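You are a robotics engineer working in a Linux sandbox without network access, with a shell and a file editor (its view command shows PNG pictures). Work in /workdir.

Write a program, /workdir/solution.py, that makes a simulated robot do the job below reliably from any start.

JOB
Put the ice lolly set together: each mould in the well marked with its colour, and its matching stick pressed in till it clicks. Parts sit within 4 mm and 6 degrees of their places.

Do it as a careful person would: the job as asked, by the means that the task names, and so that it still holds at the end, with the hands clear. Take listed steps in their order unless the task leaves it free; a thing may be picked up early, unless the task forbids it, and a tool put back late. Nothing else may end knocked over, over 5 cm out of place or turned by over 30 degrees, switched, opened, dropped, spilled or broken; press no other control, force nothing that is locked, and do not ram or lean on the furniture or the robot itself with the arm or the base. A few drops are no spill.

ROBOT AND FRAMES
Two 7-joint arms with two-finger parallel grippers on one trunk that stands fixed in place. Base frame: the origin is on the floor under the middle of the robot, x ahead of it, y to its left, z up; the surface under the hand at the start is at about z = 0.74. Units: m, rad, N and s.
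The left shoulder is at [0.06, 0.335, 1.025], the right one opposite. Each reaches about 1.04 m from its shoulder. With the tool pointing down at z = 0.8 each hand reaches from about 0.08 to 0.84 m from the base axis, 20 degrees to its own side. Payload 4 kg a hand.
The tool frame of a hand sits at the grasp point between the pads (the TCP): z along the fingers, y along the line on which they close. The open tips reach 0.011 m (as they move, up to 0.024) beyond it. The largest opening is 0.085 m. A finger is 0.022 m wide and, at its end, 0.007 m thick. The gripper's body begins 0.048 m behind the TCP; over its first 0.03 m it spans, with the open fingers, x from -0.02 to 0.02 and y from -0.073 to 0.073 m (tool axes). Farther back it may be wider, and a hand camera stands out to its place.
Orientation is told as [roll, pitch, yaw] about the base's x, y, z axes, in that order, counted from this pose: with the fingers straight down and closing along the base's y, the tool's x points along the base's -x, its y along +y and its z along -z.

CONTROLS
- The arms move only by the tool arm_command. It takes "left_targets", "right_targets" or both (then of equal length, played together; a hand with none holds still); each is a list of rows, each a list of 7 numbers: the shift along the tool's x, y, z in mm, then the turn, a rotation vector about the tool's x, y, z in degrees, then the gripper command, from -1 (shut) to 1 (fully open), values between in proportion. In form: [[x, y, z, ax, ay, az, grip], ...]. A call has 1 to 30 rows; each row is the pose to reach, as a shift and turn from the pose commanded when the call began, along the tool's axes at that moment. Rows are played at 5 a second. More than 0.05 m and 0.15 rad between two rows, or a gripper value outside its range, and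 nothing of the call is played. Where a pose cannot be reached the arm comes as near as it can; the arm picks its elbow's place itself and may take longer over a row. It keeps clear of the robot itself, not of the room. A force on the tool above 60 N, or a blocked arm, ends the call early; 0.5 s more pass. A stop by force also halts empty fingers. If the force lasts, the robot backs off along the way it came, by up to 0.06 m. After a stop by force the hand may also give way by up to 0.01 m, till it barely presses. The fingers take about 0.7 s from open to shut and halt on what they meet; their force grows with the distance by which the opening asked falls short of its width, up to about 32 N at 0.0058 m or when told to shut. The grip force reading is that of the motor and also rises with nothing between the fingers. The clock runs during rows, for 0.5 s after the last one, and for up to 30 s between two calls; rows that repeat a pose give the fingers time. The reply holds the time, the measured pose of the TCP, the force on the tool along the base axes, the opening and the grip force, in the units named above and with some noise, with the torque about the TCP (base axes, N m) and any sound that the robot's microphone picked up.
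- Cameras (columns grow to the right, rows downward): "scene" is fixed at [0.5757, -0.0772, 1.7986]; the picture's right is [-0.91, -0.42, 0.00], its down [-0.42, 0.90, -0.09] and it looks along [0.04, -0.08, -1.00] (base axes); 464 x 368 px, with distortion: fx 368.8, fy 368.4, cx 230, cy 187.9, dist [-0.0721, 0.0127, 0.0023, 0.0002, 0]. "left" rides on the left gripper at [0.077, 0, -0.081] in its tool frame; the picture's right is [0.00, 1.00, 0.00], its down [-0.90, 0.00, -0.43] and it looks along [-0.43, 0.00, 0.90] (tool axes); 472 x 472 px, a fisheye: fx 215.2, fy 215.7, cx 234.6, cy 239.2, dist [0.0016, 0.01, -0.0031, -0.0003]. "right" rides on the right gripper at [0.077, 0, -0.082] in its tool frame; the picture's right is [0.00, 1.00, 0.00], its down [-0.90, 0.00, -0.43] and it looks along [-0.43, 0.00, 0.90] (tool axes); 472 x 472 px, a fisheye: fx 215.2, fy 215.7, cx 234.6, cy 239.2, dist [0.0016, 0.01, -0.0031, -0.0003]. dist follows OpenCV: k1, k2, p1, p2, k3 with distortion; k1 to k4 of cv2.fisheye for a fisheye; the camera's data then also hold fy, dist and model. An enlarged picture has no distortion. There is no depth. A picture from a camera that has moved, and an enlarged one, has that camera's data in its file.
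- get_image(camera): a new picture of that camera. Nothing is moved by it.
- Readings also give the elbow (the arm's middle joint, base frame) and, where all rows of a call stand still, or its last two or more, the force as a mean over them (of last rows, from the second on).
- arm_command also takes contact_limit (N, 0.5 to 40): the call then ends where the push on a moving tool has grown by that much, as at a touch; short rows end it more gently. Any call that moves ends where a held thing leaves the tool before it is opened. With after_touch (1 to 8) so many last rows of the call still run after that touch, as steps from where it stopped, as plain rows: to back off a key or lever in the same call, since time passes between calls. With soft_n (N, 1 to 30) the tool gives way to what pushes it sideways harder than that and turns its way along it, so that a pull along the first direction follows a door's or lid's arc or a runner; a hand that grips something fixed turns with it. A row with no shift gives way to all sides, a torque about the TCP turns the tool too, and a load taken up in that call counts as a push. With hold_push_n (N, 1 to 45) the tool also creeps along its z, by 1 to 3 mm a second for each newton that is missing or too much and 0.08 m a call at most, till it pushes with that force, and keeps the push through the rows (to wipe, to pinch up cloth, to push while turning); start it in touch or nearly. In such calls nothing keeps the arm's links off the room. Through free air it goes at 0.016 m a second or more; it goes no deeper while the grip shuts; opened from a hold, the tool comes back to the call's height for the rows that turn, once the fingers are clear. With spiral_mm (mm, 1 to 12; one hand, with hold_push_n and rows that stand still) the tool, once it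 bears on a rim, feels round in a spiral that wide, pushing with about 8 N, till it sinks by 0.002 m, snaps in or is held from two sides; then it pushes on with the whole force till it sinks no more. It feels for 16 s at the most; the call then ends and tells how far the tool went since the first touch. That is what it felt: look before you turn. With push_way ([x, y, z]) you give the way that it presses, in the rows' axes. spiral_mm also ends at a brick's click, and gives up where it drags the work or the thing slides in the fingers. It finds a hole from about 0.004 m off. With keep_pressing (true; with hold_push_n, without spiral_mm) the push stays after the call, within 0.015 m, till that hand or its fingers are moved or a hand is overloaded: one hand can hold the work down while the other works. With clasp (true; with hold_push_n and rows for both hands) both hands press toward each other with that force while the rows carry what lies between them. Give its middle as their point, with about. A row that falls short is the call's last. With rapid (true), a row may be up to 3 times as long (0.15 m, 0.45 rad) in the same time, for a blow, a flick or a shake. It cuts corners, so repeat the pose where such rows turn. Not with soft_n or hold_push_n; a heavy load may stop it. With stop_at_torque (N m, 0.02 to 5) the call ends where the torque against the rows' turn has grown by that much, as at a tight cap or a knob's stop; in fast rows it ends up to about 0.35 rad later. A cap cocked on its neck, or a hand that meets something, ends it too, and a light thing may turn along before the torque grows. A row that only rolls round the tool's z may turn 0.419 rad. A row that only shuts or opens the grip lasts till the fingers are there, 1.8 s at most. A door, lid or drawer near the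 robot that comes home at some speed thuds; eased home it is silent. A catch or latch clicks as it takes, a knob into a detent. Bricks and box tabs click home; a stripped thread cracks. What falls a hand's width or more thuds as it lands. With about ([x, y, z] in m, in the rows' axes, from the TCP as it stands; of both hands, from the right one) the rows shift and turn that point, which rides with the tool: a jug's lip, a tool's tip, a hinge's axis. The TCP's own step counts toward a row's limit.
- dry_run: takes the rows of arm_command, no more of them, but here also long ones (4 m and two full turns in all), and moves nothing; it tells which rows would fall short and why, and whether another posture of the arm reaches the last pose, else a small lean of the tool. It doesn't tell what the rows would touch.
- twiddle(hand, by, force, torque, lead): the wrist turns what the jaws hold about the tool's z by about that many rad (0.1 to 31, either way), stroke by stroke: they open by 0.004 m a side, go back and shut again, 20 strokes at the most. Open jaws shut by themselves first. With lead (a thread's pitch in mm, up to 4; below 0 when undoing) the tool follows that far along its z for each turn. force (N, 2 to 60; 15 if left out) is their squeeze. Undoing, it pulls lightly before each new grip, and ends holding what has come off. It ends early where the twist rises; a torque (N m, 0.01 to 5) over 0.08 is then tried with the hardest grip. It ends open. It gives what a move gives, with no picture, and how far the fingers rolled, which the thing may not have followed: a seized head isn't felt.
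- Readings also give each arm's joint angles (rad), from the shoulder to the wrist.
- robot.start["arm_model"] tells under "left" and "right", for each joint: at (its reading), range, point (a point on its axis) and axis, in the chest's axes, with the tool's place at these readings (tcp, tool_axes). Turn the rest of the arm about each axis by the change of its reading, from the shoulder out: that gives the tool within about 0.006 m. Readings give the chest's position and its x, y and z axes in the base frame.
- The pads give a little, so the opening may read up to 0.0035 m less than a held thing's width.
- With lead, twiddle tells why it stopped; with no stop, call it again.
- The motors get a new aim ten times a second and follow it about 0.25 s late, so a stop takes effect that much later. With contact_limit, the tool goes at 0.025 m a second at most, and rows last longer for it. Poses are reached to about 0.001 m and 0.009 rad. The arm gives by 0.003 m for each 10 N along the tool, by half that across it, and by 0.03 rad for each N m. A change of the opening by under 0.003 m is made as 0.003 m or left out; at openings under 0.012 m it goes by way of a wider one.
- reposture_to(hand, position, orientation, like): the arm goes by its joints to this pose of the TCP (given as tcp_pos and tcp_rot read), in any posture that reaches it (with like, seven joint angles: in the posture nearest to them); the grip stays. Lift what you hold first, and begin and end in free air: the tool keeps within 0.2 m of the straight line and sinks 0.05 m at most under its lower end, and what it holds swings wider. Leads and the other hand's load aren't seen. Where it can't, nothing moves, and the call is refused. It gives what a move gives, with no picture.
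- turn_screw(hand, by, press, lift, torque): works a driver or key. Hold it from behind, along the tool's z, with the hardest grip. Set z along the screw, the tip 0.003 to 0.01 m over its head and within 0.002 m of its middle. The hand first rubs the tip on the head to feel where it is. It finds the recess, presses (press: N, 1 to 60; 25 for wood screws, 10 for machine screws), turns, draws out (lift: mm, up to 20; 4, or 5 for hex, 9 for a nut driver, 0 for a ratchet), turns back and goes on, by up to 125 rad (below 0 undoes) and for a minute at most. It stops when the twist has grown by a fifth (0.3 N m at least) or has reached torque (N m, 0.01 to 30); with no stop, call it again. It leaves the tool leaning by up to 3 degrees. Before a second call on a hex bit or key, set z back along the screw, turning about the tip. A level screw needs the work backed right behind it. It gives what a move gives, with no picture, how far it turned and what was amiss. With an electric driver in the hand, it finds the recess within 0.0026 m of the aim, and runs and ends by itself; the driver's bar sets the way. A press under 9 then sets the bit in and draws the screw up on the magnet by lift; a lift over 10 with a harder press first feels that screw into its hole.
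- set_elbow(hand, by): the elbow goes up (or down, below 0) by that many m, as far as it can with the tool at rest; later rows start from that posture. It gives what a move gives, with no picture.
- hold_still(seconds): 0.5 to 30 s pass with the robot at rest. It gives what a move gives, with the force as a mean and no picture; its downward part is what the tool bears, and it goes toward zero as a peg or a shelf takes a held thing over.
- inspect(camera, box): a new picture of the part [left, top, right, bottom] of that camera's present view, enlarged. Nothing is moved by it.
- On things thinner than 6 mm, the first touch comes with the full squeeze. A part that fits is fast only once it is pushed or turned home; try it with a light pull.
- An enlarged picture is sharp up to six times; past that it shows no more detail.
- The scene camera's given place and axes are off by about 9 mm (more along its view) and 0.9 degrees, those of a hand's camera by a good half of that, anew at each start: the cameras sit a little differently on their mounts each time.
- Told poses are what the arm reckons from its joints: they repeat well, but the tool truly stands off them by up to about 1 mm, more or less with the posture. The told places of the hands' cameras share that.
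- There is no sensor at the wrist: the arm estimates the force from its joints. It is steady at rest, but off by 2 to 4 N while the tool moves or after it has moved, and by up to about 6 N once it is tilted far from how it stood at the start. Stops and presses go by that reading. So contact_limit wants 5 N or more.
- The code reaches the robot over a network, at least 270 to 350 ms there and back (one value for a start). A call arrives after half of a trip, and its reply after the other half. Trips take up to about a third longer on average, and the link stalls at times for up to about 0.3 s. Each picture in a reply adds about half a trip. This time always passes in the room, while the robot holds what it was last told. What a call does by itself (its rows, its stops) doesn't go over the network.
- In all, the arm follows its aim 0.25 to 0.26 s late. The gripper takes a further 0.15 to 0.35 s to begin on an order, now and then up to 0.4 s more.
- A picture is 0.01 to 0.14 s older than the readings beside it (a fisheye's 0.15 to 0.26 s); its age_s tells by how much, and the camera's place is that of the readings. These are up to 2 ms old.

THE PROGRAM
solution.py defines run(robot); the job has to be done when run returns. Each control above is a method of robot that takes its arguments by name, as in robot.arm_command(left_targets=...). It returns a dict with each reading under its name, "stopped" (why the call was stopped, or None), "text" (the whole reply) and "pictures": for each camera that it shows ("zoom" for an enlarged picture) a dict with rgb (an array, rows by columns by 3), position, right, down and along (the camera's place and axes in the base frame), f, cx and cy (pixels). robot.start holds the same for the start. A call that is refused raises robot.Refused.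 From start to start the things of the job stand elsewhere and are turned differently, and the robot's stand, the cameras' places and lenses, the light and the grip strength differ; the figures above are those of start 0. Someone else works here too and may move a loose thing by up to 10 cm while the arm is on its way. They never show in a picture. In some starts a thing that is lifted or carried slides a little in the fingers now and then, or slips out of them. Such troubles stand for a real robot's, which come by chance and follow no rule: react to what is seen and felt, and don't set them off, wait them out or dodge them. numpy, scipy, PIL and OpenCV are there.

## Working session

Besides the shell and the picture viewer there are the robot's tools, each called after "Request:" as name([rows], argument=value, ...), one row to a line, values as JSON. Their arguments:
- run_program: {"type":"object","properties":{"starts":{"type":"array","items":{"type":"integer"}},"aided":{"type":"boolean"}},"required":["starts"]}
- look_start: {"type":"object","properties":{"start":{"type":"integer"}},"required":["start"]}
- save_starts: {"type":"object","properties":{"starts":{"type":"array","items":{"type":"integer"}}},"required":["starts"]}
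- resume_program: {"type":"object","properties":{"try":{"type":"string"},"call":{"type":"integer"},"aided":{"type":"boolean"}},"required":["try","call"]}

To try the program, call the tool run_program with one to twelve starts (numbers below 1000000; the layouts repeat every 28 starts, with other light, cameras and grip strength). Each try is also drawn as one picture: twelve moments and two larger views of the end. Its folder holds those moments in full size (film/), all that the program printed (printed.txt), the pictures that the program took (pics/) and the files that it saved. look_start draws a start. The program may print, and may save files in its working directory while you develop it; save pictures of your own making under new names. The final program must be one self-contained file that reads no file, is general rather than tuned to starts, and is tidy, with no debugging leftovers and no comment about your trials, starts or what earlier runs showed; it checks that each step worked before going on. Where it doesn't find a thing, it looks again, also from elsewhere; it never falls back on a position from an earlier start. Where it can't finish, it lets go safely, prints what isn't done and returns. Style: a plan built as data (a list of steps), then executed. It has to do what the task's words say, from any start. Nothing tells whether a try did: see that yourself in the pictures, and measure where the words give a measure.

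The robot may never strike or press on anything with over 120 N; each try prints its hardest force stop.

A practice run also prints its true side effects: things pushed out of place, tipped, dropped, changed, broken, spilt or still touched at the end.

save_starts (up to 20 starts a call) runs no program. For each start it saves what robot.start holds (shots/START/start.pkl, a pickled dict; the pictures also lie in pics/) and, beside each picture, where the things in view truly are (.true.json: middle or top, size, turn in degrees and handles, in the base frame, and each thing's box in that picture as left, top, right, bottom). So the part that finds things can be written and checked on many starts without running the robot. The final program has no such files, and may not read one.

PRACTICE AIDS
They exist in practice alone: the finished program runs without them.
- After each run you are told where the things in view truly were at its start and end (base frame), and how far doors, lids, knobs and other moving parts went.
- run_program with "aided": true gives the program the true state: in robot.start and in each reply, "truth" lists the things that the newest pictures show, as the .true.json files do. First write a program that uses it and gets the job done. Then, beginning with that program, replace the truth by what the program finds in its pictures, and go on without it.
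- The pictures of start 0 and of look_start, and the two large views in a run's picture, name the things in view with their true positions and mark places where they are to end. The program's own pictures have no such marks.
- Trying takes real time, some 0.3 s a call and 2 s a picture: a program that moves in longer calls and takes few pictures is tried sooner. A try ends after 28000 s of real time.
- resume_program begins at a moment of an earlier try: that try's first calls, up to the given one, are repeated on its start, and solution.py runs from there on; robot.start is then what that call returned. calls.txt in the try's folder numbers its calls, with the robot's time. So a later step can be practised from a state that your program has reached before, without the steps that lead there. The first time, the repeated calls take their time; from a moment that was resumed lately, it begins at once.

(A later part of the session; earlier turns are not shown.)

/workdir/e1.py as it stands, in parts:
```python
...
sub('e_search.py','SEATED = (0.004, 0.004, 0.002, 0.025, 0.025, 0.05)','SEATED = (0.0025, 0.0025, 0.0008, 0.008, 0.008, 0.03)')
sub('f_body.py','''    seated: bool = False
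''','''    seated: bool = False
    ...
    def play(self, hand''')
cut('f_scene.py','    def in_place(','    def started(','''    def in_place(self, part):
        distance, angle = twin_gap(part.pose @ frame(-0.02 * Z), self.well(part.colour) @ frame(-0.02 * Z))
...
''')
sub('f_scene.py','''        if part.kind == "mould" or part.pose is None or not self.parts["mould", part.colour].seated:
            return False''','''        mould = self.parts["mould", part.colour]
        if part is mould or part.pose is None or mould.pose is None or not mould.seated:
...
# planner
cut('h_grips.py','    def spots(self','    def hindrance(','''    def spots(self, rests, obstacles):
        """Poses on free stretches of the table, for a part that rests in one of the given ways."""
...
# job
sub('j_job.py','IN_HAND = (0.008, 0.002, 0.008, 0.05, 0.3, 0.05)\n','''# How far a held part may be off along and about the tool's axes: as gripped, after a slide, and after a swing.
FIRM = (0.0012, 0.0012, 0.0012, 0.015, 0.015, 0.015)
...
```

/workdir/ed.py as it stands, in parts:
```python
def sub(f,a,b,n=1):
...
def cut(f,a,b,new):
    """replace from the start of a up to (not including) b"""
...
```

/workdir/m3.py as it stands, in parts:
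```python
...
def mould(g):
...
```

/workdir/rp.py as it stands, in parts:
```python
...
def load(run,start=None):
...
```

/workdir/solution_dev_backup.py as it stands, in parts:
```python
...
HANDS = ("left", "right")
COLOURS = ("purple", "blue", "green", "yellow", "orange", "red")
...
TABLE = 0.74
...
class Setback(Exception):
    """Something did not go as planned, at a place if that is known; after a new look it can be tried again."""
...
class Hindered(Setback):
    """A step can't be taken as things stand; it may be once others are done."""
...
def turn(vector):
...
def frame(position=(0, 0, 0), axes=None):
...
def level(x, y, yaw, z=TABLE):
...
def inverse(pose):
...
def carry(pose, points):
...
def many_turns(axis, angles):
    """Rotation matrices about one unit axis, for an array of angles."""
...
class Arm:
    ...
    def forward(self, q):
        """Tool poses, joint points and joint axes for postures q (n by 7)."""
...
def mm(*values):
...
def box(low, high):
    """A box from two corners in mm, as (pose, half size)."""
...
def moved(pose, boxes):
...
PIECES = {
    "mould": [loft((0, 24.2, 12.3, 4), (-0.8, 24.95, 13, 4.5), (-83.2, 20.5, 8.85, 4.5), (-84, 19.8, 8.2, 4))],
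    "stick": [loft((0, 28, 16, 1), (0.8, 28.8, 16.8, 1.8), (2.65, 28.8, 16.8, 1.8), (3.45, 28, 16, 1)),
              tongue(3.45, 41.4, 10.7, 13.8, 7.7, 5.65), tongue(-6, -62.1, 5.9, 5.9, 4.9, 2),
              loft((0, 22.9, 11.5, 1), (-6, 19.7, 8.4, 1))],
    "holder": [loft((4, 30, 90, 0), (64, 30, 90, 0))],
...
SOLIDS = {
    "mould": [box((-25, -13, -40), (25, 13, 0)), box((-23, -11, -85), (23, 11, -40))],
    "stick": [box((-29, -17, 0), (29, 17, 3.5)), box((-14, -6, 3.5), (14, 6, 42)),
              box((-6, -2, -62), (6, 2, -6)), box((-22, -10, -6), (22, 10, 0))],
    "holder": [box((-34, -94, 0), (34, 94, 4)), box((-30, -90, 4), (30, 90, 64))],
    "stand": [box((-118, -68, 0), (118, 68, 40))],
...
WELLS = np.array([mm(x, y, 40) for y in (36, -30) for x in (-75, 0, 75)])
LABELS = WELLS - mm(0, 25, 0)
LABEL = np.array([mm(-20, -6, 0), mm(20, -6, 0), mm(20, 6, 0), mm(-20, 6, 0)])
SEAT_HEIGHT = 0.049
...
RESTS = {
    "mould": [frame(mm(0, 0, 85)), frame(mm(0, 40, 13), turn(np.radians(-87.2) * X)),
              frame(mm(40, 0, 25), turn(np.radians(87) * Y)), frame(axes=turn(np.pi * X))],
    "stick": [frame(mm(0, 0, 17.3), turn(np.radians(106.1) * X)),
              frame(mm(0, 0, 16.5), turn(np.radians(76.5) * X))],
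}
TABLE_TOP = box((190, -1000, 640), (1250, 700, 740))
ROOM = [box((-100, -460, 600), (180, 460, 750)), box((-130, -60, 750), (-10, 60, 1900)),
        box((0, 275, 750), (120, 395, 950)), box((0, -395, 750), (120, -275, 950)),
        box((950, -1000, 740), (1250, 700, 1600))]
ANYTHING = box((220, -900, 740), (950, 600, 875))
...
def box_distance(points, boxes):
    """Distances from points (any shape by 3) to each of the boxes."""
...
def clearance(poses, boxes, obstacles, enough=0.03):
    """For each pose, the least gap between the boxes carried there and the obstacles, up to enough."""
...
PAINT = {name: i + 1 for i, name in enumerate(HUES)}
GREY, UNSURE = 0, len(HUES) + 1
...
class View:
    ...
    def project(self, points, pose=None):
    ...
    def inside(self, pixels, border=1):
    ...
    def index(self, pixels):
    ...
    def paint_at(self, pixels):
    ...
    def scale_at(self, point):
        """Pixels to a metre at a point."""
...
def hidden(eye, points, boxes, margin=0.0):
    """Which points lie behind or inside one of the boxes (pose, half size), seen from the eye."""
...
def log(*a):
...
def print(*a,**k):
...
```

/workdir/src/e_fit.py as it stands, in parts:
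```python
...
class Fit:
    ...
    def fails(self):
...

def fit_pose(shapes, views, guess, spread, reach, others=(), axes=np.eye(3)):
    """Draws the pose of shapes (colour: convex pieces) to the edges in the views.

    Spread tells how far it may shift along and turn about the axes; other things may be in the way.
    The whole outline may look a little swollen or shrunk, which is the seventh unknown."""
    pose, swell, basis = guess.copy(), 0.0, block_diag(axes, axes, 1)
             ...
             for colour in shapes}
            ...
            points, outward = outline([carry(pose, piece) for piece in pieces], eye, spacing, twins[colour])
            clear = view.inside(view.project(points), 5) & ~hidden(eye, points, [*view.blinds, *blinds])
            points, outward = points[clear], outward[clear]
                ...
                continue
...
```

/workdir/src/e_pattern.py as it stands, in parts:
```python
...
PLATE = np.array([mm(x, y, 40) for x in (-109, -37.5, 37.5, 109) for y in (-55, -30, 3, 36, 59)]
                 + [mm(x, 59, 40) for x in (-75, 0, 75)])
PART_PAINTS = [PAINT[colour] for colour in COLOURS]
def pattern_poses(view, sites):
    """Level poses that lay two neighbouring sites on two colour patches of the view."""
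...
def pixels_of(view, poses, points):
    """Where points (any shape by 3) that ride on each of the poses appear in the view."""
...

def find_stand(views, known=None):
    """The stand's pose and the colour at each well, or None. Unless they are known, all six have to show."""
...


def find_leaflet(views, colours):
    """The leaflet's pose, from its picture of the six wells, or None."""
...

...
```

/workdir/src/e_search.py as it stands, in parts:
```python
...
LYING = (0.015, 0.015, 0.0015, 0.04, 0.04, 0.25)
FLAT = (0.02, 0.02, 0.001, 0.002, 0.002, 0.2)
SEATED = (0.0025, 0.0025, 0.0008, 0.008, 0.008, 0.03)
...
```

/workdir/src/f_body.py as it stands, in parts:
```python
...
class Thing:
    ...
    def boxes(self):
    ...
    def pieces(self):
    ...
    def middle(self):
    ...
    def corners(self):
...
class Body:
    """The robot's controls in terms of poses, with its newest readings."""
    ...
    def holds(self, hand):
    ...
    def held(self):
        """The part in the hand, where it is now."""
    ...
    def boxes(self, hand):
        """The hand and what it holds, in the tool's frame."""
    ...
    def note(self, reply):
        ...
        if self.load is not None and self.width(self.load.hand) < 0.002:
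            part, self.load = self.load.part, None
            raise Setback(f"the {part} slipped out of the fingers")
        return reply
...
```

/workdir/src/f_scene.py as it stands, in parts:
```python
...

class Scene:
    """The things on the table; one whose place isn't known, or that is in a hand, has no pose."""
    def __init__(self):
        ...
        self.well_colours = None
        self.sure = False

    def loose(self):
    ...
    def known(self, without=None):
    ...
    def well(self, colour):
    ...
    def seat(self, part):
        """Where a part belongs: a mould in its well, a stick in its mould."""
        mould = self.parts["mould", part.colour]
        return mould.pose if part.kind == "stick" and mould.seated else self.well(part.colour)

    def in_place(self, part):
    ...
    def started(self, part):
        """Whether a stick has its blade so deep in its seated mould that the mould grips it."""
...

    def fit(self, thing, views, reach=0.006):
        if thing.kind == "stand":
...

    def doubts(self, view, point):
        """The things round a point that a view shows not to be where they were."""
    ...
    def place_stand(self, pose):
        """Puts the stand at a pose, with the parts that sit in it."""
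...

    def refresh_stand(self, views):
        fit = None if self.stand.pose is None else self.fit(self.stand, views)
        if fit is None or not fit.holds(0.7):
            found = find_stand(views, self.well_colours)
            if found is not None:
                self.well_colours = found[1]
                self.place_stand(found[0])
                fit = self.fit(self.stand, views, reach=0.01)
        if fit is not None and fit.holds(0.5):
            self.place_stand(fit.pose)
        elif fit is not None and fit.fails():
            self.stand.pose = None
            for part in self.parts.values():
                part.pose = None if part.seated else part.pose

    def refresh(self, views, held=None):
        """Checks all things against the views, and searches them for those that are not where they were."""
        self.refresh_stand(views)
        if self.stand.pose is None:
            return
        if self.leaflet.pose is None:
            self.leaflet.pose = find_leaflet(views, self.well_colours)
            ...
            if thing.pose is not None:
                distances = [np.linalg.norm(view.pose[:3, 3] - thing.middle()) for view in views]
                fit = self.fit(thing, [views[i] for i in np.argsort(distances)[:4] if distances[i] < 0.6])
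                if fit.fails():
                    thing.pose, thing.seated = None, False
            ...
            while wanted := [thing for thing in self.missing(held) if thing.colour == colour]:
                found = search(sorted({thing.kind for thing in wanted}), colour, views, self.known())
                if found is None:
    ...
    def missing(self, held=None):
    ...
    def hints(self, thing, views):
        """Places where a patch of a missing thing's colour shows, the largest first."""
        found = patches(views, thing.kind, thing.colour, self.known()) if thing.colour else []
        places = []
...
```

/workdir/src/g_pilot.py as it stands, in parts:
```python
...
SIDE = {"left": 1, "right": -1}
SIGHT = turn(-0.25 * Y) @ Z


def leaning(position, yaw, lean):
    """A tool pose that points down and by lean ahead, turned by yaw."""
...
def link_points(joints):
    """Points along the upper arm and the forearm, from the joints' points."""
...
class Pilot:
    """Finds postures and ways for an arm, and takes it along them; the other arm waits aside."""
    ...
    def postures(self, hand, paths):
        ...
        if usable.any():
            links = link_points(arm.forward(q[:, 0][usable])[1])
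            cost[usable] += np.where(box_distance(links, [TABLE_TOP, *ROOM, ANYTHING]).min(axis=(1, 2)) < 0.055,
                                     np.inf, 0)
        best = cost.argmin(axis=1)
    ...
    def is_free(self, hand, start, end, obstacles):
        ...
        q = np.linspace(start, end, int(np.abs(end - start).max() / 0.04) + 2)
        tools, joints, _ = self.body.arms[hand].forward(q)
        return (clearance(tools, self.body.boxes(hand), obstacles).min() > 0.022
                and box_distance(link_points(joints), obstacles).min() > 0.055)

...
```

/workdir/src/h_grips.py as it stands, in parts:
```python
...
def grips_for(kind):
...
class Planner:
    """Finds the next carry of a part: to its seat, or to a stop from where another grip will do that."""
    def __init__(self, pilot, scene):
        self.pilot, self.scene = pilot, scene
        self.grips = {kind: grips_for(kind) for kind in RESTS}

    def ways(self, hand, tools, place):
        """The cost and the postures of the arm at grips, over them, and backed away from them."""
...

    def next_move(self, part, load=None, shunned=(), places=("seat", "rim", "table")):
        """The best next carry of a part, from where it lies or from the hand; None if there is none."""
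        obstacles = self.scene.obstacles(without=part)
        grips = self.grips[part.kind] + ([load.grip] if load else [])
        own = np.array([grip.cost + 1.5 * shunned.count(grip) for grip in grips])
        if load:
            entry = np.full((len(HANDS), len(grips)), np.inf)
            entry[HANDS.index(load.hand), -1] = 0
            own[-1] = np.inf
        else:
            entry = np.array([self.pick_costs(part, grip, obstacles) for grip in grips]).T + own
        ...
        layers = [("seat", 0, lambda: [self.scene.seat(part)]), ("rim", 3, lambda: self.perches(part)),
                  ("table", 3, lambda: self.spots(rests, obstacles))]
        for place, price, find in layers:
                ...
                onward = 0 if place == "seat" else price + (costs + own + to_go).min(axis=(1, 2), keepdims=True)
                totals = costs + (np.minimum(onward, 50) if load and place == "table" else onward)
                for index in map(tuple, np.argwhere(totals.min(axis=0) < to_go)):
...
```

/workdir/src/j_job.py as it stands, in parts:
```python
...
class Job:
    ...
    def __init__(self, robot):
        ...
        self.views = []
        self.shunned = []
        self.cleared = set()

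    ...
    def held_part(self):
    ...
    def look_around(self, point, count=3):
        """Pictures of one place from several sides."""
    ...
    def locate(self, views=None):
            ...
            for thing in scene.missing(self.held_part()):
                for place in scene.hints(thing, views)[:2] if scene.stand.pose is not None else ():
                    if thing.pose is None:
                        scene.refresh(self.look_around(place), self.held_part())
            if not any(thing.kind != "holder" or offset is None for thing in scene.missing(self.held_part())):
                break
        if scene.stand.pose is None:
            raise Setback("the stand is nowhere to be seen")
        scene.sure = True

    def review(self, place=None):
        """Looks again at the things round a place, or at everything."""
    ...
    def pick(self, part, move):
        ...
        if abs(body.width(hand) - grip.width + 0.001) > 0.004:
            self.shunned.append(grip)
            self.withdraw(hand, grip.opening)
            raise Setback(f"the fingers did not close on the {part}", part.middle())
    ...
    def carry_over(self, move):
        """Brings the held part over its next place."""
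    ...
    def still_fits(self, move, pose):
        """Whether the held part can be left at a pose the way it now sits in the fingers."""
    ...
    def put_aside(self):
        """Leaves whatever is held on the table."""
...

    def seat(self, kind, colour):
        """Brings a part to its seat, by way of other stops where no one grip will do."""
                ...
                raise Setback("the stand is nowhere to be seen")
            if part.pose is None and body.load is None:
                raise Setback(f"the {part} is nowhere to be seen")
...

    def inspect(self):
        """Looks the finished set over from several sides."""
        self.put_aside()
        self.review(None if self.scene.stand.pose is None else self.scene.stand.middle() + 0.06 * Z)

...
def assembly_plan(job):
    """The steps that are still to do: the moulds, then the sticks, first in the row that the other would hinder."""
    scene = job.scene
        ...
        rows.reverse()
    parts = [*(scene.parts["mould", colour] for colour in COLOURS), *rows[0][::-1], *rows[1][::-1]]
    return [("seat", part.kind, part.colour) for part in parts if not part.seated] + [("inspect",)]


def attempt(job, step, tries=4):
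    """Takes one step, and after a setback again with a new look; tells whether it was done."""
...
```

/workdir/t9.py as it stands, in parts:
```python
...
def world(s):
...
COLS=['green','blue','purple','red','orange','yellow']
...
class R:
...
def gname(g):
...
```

```bash
cd /workdir && cat > e2.py <<'EOF'
from ed import *
# other arm
sub('g_pilot.py','''SIGHT = turn(-0.25 * Y) @ Z
''','''SIGHT = turn(-0.25 * Y) @ Z
OTHER_ARM = {hand: [box((-10, -265 * side, 950), (150, -445 * side, 1500)),
                    box((230, -530 * side, 1050), (420, -710 * side, 1450))] for hand, side in SIDE.items()}
''')
sub('g_pilot.py','''            links = link_points(arm.forward(q[:, 0][usable])[1])
            cost[usable] += np.where(box_distance(links, [TABLE_TOP, *ROOM, ANYTHING]).min(axis=(1, 2)) < 0.055,
                                     np.inf, 0)''','''            links = link_points(arm.forward(q.swapaxes(1, 2)[usable].reshape(-1, 7))[1])
            room = box_distance(links, [TABLE_TOP, *ROOM, ANYTHING, *OTHER_ARM[hand]]).reshape(usable.sum(), -1)
            cost[usable] += np.where(room.min(axis=1) < 0.055, np.inf, 0)''')
sub('g_pilot.py','''        tools, joints, _ = self.body.arms[hand].forward(q)
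        return (clearance(tools, self.body.boxes(hand), obstacles).min() > 0.022
                and box_distance(link_points(joints), obstacles).min() > 0.055)''','''        tools, joints, _ = self.body.arms[hand].forward(q)
        return (clearance(tools, self.body.boxes(hand), obstacles).min() > 0.022
                and box_distance(link_points(joints), obstacles + OTHER_ARM[hand]).min() > 0.045)''')
# fit: riders
sub('e_fit.py','''def fit_pose(shapes, views, guess, spread, reach, others=(), axes=np.eye(3)):''','''def fit_pose(shapes, views, guess, spread, reach, others=(), axes=np.eye(3), screens=None):''')
sub('e_fit.py','''    Spread tells how far it may shift along and turn about the axes; other things may be in the way.
''','''    Spread tells how far it may shift along and turn about the axes. Other things may be in the way,
    and for each colour some further boxes, the screens.
''')
sub('e_fit.py','''            clear = view.inside(view.project(points), 5) & ~hidden(eye, points, [*view.blinds, *blinds])''',
'''            covers = [*view.blinds, *blinds, *(screens[colour] if screens else ())]
            clear = view.inside(view.project(points), 5) & ~hidden(eye, points, covers)''')
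cut('e_pattern.py','def find_stand(','def find_leaflet(','''def find_stand(views):
    """The pose of the empty stand and the colour at each well, or None."""
    best, found = 0, None
    for view in views:
        poses = pattern_poses(view, LABELS)
        paints = view.paint_at(pixels_of(view, poses, LABELS[:, None] + np.outer([-0.012, 0, 0.012], X)))
        paints = np.where((paints == paints[..., :1]).all(axis=2), paints[..., 0], UNSURE)
        plate = pixels_of(view, poses, PLATE)
        white = np.where(view.paint_at(plate) == GREY, view.value[view.index(plate)], 0)
        wells = view.value[view.index(pixels_of(view, poses, WELLS))]
        for i in np.flatnonzero(np.all([(paints == paint).any(axis=1) for paint in PART_PAINTS], axis=0)):
            brightest = np.percentile(white[i], 80) + 1
            plain = np.mean(white[i] > 0.88 * brightest)
            score = 4 * plain - np.mean(wells[i] > 0.92 * brightest)
            if score > best and plain > 0.8:
                best, found = score, (poses[i], [COLOURS[PART_PAINTS.index(paint)] for paint in paints[i]])
    return found


def track_stand(views, pose, spots):
    """The stand's likeliest pose round an earlier one, from spots on it (colour: points) that show their colour."""
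    maps = [(view, points, cv2.distanceTransform(np.uint8(view.paint != PAINT[colour]), cv2.DIST_L2, 3))
            for view in views for colour, points in spots.items()]
    for count, step, turns, angle, blur in ((13, 0.01, 18, np.pi / 18, 0.015), (5, 0.002, 6, 0.02, 0.005)):
        shifts = np.array(list(itertools.product(np.arange(-count, count + 1) * step, repeat=2)))
        axes = many_turns(Z, np.arange(-turns, turns) * angle)
        poses = np.tile(pose, (len(shifts), len(axes), 1, 1))
        poses[..., :2, 3] += shifts[:, None]
        poses[..., :3, :3] = axes @ pose[:3, :3]
        poses, score = poses.reshape(-1, 4, 4), 0
        for view, points, distances in maps:
            pixels = pixels_of(view, poses, points)
            near = np.maximum(0, 1 - distances[view.index(pixels)] / view.scale_at(pose[:3, 3]) / blur)
            score = score + np.mean(near * view.inside(pixels), axis=1)
        pose = poses[np.argmax(score)]
    return pose


''')
cut('f_scene.py','    def fit(self','    def doubts(','''    def riders(self, pose):
        """The parts that sit in the stand, as they stand with it at a pose."""
        seats = {colour: pose @ frame(well + SEAT_HEIGHT * Z) for colour, well in zip(self.well_colours, WELLS)}
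        return [Thing(part.kind, part.colour, seats[part.colour]) for part in self.parts.values() if part.seated]

    def fit_stand(self, pose, views, reach):
        """Fits the stand by its labels and the parts that sit in it."""
        shapes = {colour: [LABEL + site] for colour, site in zip(self.well_colours, LABELS)}
        for rider in self.riders(np.eye(4)):
            shapes[rider.colour] += rider.pieces()
        screens = {colour: moved(pose, [box((-115, -65, 0), (115, 65, 38))])
                   + [solid for rider in self.riders(pose) if rider.colour != colour for solid in rider.boxes()]
                   for colour in shapes}
        others = [thing for thing in self.known(without=self.stand) if not thing.seated]
        return fit_pose(shapes, views, pose, FLAT, reach, others, screens=screens)

    def fit(self, thing, views, reach=0.006):
        if thing is self.stand:
            return self.fit_stand(thing.pose, views, reach)
        guess = self.well(thing.colour) if thing.seated else thing.pose
        spread = FLAT if thing.kind == "holder" else SEATED if thing.seated else LYING
        return fit_pose({thing.colour: PIECES[thing.kind]}, views, guess, spread, reach, self.known(without=thing))

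''')
cut('f_scene.py','    def refresh_stand(','        if self.leaflet.pose is None:','''    def refresh_stand(self, views):
        """Checks the stand against the views, and follows it if it was moved; tells whether it isn't lost."""
        fit = self.fit(self.stand, views)
        if fit.seen > 0.1 and fit.agree < 0.75:
            spots = {colour: site + np.outer([-0.014, 0.014], X) for colour, site in zip(self.well_colours, LABELS)}
            for rider in self.riders(np.eye(4)):
                core = [mm(-17, 0, -12), mm(17, 0, -12)] if rider.kind == "mould" else [mm(0, 0, 28)]
                spots[rider.colour] = np.vstack([spots[rider.colour], carry(rider.pose, core)])
            other = self.fit_stand(track_stand(views, self.stand.pose, spots), views, 0.006)
            fit = other if other.holds(fit.agree + 0.1) else fit
        log('stand', fit, self.stand.pose, len(views))  #DEV
        if fit.holds(0.6):
            self.place_stand(fit.pose)
        return fit.holds(0.6) or not fit.fails()

    def refresh(self, views, held=None):
        """Checks all things against the views, and searches them for those that are not where they were."""
        self.stand_lost = not self.refresh_stand(nearest(views, self.stand))
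        if self.stand_lost:
            return
''')
sub('f_scene.py','''                distances = [np.linalg.norm(view.pose[:3, 3] - thing.middle()) for view in views]
                fit = self.fit(thing, [views[i] for i in np.argsort(distances)[:4] if distances[i] < 0.6])
''','''                fit = self.fit(thing, nearest(views, thing))
''')
sub('f_scene.py','''class Scene:''','''def nearest(views, thing):
    """The few views that were taken from nearest to a thing."""
    distances = [np.linalg.norm(view.pose[:3, 3] - thing.middle()) for view in views]
    return [views[i] for i in np.argsort(distances)[:4] if distances[i] < 0.6]


class Scene:''')
sub('f_scene.py','''        self.sure = False
''','''        self.stand_lost = False
        self.sure = False
''')
sub('f_scene.py','''        mould = self.parts["mould", part.colour]
        if part is mould or part.pose is None or mould.pose is None or not mould.seated:
''','''        if part.kind == "mould" or part.pose is None or not self.parts["mould", part.colour].seated:
''')
sub('f_scene.py','self.known()) if thing.colour else []','self.known())')
sub('j_job.py','''                for place in scene.hints(thing, views)[:2] if scene.stand.pose is not None else ():
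                    if thing.pose is None:
                        scene.refresh(self.look_around(place), self.held_part())
            if not any(thing.kind != "holder" or offset is None for thing in scene.missing(self.held_part())):
                break
        if scene.stand.pose is None:
''','''                for place in scene.hints(thing, views)[:2]:
                    if thing.pose is None and not scene.stand_lost:
                        scene.refresh(self.look_around(place), self.held_part())
            wanted = [thing for thing in scene.missing(self.held_part()) if thing.kind != "holder" or offset is None]
            if not wanted and not scene.stand_lost:
                break
        if scene.stand_lost:
''')
sub('j_job.py','''            if scene.stand.pose is None:
                raise Setback("the stand is nowhere to be seen")
            if part.pose''','''            if part.pose''')
sub('j_job.py','self.review(None if self.scene.stand.pose is None else self.scene.stand.middle() + 0.06 * Z)','self.review(self.scene.stand.middle() + 0.06 * Z)')
sub('f_body.py','''            part, self.load = self.load.part, None
            raise Setback(f"the {part} slipped out of the fingers")''','''            part, below = self.load.part, np.r_[self.held().middle()[:2], TABLE + 0.03]
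            self.load = None
            raise Setback(f"the {part} slipped out of the fingers", below)''')
# shunning and making way
sub('h_grips.py','''    def next_move(self, part, load=None, shunned=(), places=("seat", "rim", "table")):
        """The best next carry of a part, from where it lies or from the hand; None if there is none."""
        obstacles = self.scene.obstacles(without=part)
        grips = self.grips[part.kind] + ([load.grip] if load else [])
        own = np.array([grip.cost + 1.5 * shunned.count(grip) for grip in grips])
''','''    def next_move(self, part, load=None, places=("seat", "rim", "table"), away_from=None):
        """The best next carry of a part, from where it lies or from the hand; None if there is none.

        From the hand, or to get away from another part, any free stretch of the table will do."""
        obstacles = self.scene.obstacles(without=part)
        avoided = [] if away_from is None else [(frame(away_from.middle()), np.full(3, 0.1))]
        grips = self.grips[part.kind] + ([load.grip] if load else [])
        own = np.array([[grip.cost + sum(0.5 * (hand == move.hand) + (grip is move.grip) for move in self.failed)
                         for grip in grips] for hand in HANDS])
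''')
sub('h_grips.py','            own[-1] = np.inf\n','            own[:, -1] = np.inf\n')
sub('h_grips.py','lambda: self.spots(rests, obstacles))]','lambda: self.spots(rests, obstacles + avoided))]')
sub('h_grips.py','(np.minimum(onward, 50) if load and place == "table" else onward)','(np.minimum(onward, 50) if (load or avoided) and place == "table" else onward)')
sub('h_grips.py','''        self.grips = {kind: grips_for(kind) for kind in RESTS}
''','''        self.grips = {kind: grips_for(kind) for kind in RESTS}
        self.failed = []
''')
s=open('src/h_grips.py').read().rstrip('\n')+'''

    def clearing_move(self, part):
        """The loose part nearest to another that can be taken away from it, and that carry; or None."""
        loose = [other for other in self.scene.parts.values() if other is not part and other.pose is not None
                 and not other.seated and not self.scene.started(other)]
        distances = [box_distance(other.corners(), part.boxes()).min() for other in loose]
        for i in np.argsort(distances):
            move = distances[i] < 0.11 and self.next_move(loose[i], places=("table",), away_from=part)
            if move:
                return loose[i], move
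        return None


'''
open('src/h_grips.py','w').write(s)
sub('j_job.py','        self.shunned = []\n        self.cleared','        self.cleared')
sub('j_job.py','            self.shunned.append(grip)\n','')
cut('j_job.py','    def seat(self','    def inspect(','''    def carry_out(self, part, move):
        """Takes a part up, or puts the held one at its next place; a carry that fails is less liked from then on."""
        log('MOVE', part, bool(self.body.load), move, self.planner.last_cost, self.body.readings['t'])  #DEV
        self.planner.failed.append(move)
        if self.body.load is None:
            self.pick(part, move)
        else:
            self.carry_over(move)
            (self.set_down if move.place == "table" else self.fit_in)(part, move)
        self.planner.failed.pop()

    def make_way(self, part):
        """Moves what may keep a part from being taken to its place: the part itself, if held, or a neighbour."""
        if self.body.load is None:
            clearing = self.planner.clearing_move(part)
            if clearing is None:
                raise Hindered(f"there is no way to bring the {part} to its place")
            self.carry_out(*clearing)
            if self.body.load is not None:
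                self.carry_out(*clearing)
        self.put_aside()

    def seat(self, kind, colour):
        """Brings a part to its seat, by way of other stops where no one grip will do."""
        body, scene = self.body, self.scene
        part = scene.parts[kind, colour]
        if self.held_part() not in (None, part):
            self.put_aside()
        move = None
        for _ in range(14):
            if part.seated:
                self.planner.failed, self.cleared = [], set()
                return
            if kind == "stick" and not scene.parts["mould", colour].seated:
                raise Hindered(f"the {colour} mould is not in its well")
            if part.pose is None and body.load is None:
                raise Setback(f"the {part} is nowhere to be seen")
            if move is None or body.load is None or not self.still_fits(move, move.pose):
                places = ("seat",) if scene.started(part) else ("seat", "rim", "table")
                move = self.planner.next_move(part, body.load, places)
            if move is None:
                self.make_way(part)
            else:
                self.carry_out(part, move)
        raise Hindered(f"the {part} does not go into its place")

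''')
sub('j_job.py','''    parts = [*(scene.parts["mould", colour] for colour in COLOURS), *rows[0][::-1], *rows[1][::-1]]
''','''    moulds = [scene.parts["mould", colour] for colour in COLOURS]
    parts = [*moulds, *moulds, *rows[0][::-1], *rows[1][::-1]]
''')
sub('j_job.py','''the moulds, then the sticks, first in the row that the other would hinder."""''','''the moulds, once more those that were hindered, then the sticks,
    first in the row that the other would hinder."""''')
sub('j_job.py','def attempt(job, step, tries=4):','def attempt(job, step, tries=5):')
EOF
python3 e2.py && ./build.sh dev && cat > mc.py <<'EOF'
"""Monte Carlo of drops: does the planner find a way?  mc.py N [seed0]"""
import os; os.environ['OPENBLAS_NUM_THREADS']='1'
from t9 import *
from multiprocessing import Pool
def scene_for(s):
    sc=Scene(); sc.well_colours=COLS; hs=iter(sc.holders); sc.sure=True
    for t in world(s):
        if t.kind=='stand': sc.stand.pose=t.pose
        elif t.kind=='holder':
            h=next(hs,None)
            if h: h.pose=t.pose
        else: sc.parts[t.kind,t.colour].pose=t.pose
    for x in (0.87,0.91,0.95,0.99,1.03):
        P=level(x,sc.stand.pose[1,3],-np.pi/2)
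        if clearance(P,SOLIDS['leaflet'],[b for t in sc.known() for b in t.boxes()])>0.02: break
    sc.leaflet.pose=P
    return sc
def solve(sc,pl,p):
    o=''
    for i in range(7):
        m=pl.next_move(p)
        if m is None:
            c=pl.clearing_move(p)
            if c is None: return False,o+' NONE'
            c[0].pose=c[1].pose; o+=' (%s)'%c[0]; continue
        o+=' '+m.hand[0].upper()+gname(m.grip)+{'seat':'','rim':'^','table':'_'}[m.place]; p.pose=m.pose
        if m.place=='seat': return True,o
    return False,o+' LOOP'
def setup(seed):
    rng=np.random.default_rng(seed); s=seed%28; sc=scene_for(s); pl=Planner(Pilot(Body(R(s)),sc),sc)
    far=sc.stand.pose[0,1]>0
    order=[('mould',c) for c in COLOURS]+[('stick',c) for c in (COLOURS if far else COLOURS[3:]+COLOURS[:3])]
    k=rng.integers(12)
    for key in order[:k]: q=sc.parts[key]; q.pose=sc.well(q.colour); q.seated=True
    p=sc.parts[order[k]]
    if p.pose is None: return None
    a,b=p.pose[:2,3].copy(),sc.well(p.colour)[:2,3]
    for _ in range(200):
        xy=a+rng.choice([0,0,rng.random(),rng.random(),1])*(b-a)+rng.normal(0,0.045,2)
        rest=RESTS[p.kind][rng.choice(4,p=[.1,.7,.1,.1]) if p.kind=='mould' else rng.choice(2,p=[.85,.15])]
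        on=np.all(np.abs(carry(inverse(sc.stand.pose),[*xy,TABLE])[:2])<(.1,.05))
        P=level(*xy,rng.random()*2*np.pi,TABLE+0.0405*on)@rest
        if clearance(P,SOLIDS[p.kind],sc.obstacles(without=p)[1:])>0: break
    else: return None
    p.pose=P
    return s,k,sc,pl,p,on
def one(seed):
    z=setup(seed)
    if z is None: return None
    s,k,sc,pl,p,on=z; t0=time.process_time()
    near=min((box_distance(p.corners(),t.boxes()).min(),t.kind) for t in sc.known(without=p))
    d='%d L%d k%d %s%s xy %s up %s near %.0f %s:'%(seed,s,k,p.kind,' ON' if on else '',p.pose[:2,3].round(2),p.pose[2,:3].round(1),near[0]*1000,near[1])
    ok,o=solve(sc,pl,p)
    return ok,p.kind,d+o+' %.0fs'%(time.process_time()-t0)
if __name__=='__main__':
    seeds=range(int(sys.argv[1])) if len(sys.argv)==2 else list(map(int,sys.argv[1:]))
    Rs=[r for r in Pool(2).map(one,seeds,1) if r]; pickle.dump(Rs,open('v/mc.pkl','wb'))
    for k in RESTS: print(k,sum(r[0] for r in Rs if r[1]==k),'of',sum(r[1]==k for r in Rs))
    for r in Rs:
        if not r[0] or len(sys.argv)>2: print(r[2])
EOF
time python3 mc.py 200
```

```text
1963 solution.py
mould 65 of 89
stick 110 of 111
11 L11 k1 mould xy [0.4  0.22] up [ 0.  0. -1.] near 138 stand: NONE 2s
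14 L14 k1 mould xy [0.61 0.  ] up [ 0.  0. -1.] near 42 stand: NONE 1s
21 L21 k3 mould ON xy [ 0.72 -0.18] up [ 0.  0. -1.] near 0 stand: NONE 2s
47 L19 k1 mould xy [0.79 0.22] up [ 0.  0. -1.] near 95 leaflet: (orange stick) NONE 6s
56 L0 k4 mould xy [ 0.67 -0.19] up [-1.   0.   0.1] near 12 stand: (blue stick) NONE 7s
61 L5 k5 mould xy [0.42 0.25] up [ 0.  0. -1.] near 57 holder: (orange stick) NONE 7s
65 L9 k2 mould xy [ 0.7  -0.19] up [ 0.  0. -1.] near 42 stand: (orange mould) (purple stick) NONE 12s
69 L13 k0 mould xy [ 0.59 -0.3 ] up [-1.   0.   0.1] near 10 stand: (red stick) (yellow mould) (blue stick) (red mould) NONE 14s
93 L9 k11 stick xy [ 0.6  -0.75] up [ 0.   1.  -0.3] near 11 holder: NONE 0s
97 L13 k1 mould xy [ 0.56 -0.45] up [ 0. -1.  0.] near 13 stand: (blue stick) (red stick) (orange mould) NONE 6s
101 L17 k3 mould ON xy [ 0.42 -0.09] up [ 0.  0. -1.] near 0 stand: NONE 2s
113 L1 k3 mould xy [ 0.4  -0.33] up [ 0.  0. -1.] near 28 mould: (orange mould) NONE 7s
114 L2 k1 mould xy [ 0.47 -0.17] up [ 0.  0. -1.] near 23 mould: (yellow mould) (green stick) (red mould) NONE 16s
116 L4 k2 mould xy [ 0.67 -0.28] up [ 0.  0. -1.] near 25 stand: (blue stick) (orange mould) NONE 10s
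120 L8 k3 mould xy [ 0.68 -0.15] up [ 0.  0. -1.] near 26 stand: (green stick) NONE 3s
121 L9 k3 mould xy [ 0.39 -0.47] up [ 0.  0. -1.] near 166 stand: NONE 2s
131 L19 k5 mould xy [0.54 0.06] up [ 0.  0. -1.] near 75 stand: (orange stick) NONE 6s
135 L23 k5 mould xy [0.82 0.12] up [ 0. -1.  0.] near 31 leaflet: NONE 0s
137 L25 k5 mould xy [ 0.44 -0.08] up [ 0.  0. -1.] near 61 stand: NONE 2s
142 L2 k0 mould xy [ 0.61 -0.32] up [ 0.  0. -1.] near 36 stick: (blue stick) (red mould) (yellow mould) NONE 13s
148 L8 k1 mould ON xy [ 0.57 -0.  ] up [ 0.  0. -1.] near 0 stand: (green mould) (yellow mould) NONE 10s
157 L17 k0 mould xy [0.53 0.03] up [ 0.  0. -1.] near 30 stand: (green mould) (orange stick) NONE 10s
186 L18 k0 mould ON xy [ 0.57 -0.26] up [ 0.  0. -1.] near 0 stand: NONE 2s
198 L2 k4 mould xy [ 0.75 -0.14] up [ 0.  0. -1.] near 79 stand: NONE 2s
199 L3 k5 mould xy [ 0.56 -0.25] up [ 0.  0. -1.] near 38 stand: NONE 2s
real	3m18.761s
user	6m11.724s
sys	0m18.349s
```

```bash
cd /workdir && ls && wc -l src/*.py && ls runs | tail -20
```

```text
__pycache__
base0.py
build.sh
col.py
d13.py
d14.py
devv.py
e1.py
e2.py
ed.py
ev.py
ev2.py
ev3.py
ev4.py
ev5.py
ev6.py
exp.py
ins.py
m1.py
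m2.pkl
m2.py
m3.py
m4.py
m5.py
mc.py
mkset.py
ml.py
mont.py
mv.py
pic.py
pics
rp.py
runs
rv.py
shots
show.py
solution.py
solution_dev_backup.py
sp_test.py
src
st.py
start0
t1.py
t10.py
t11.py
t2.py
t3.py
t4.py
t5.py
t6.py
t7.py
t8.py
t9.py
t9b.py
tr.py
tru.py
v
   104 src/a_head.py
    82 src/b_kin.py
   131 src/c_shapes.py
   197 src/d_view.py
    61 src/e_fit.py
   131 src/e_pattern.py
   118 src/e_search.py
   165 src/f_body.py
   148 src/f_scene.py
   152 src/g_pilot.py
   205 src/h_grips.py
   427 src/j_job.py
    53 src/x_dev.py
    42 src/x_rec.py
  2016 total
012_start0
012_start3
013_start3
014_start1
014_start11
014_start2
014_start4
014_start5
014_start7
015_start4
016_start10
016_start12
016_start13
016_start14
016_start15
016_start16
016_start4
016_start6
016_start8
016_start9
```

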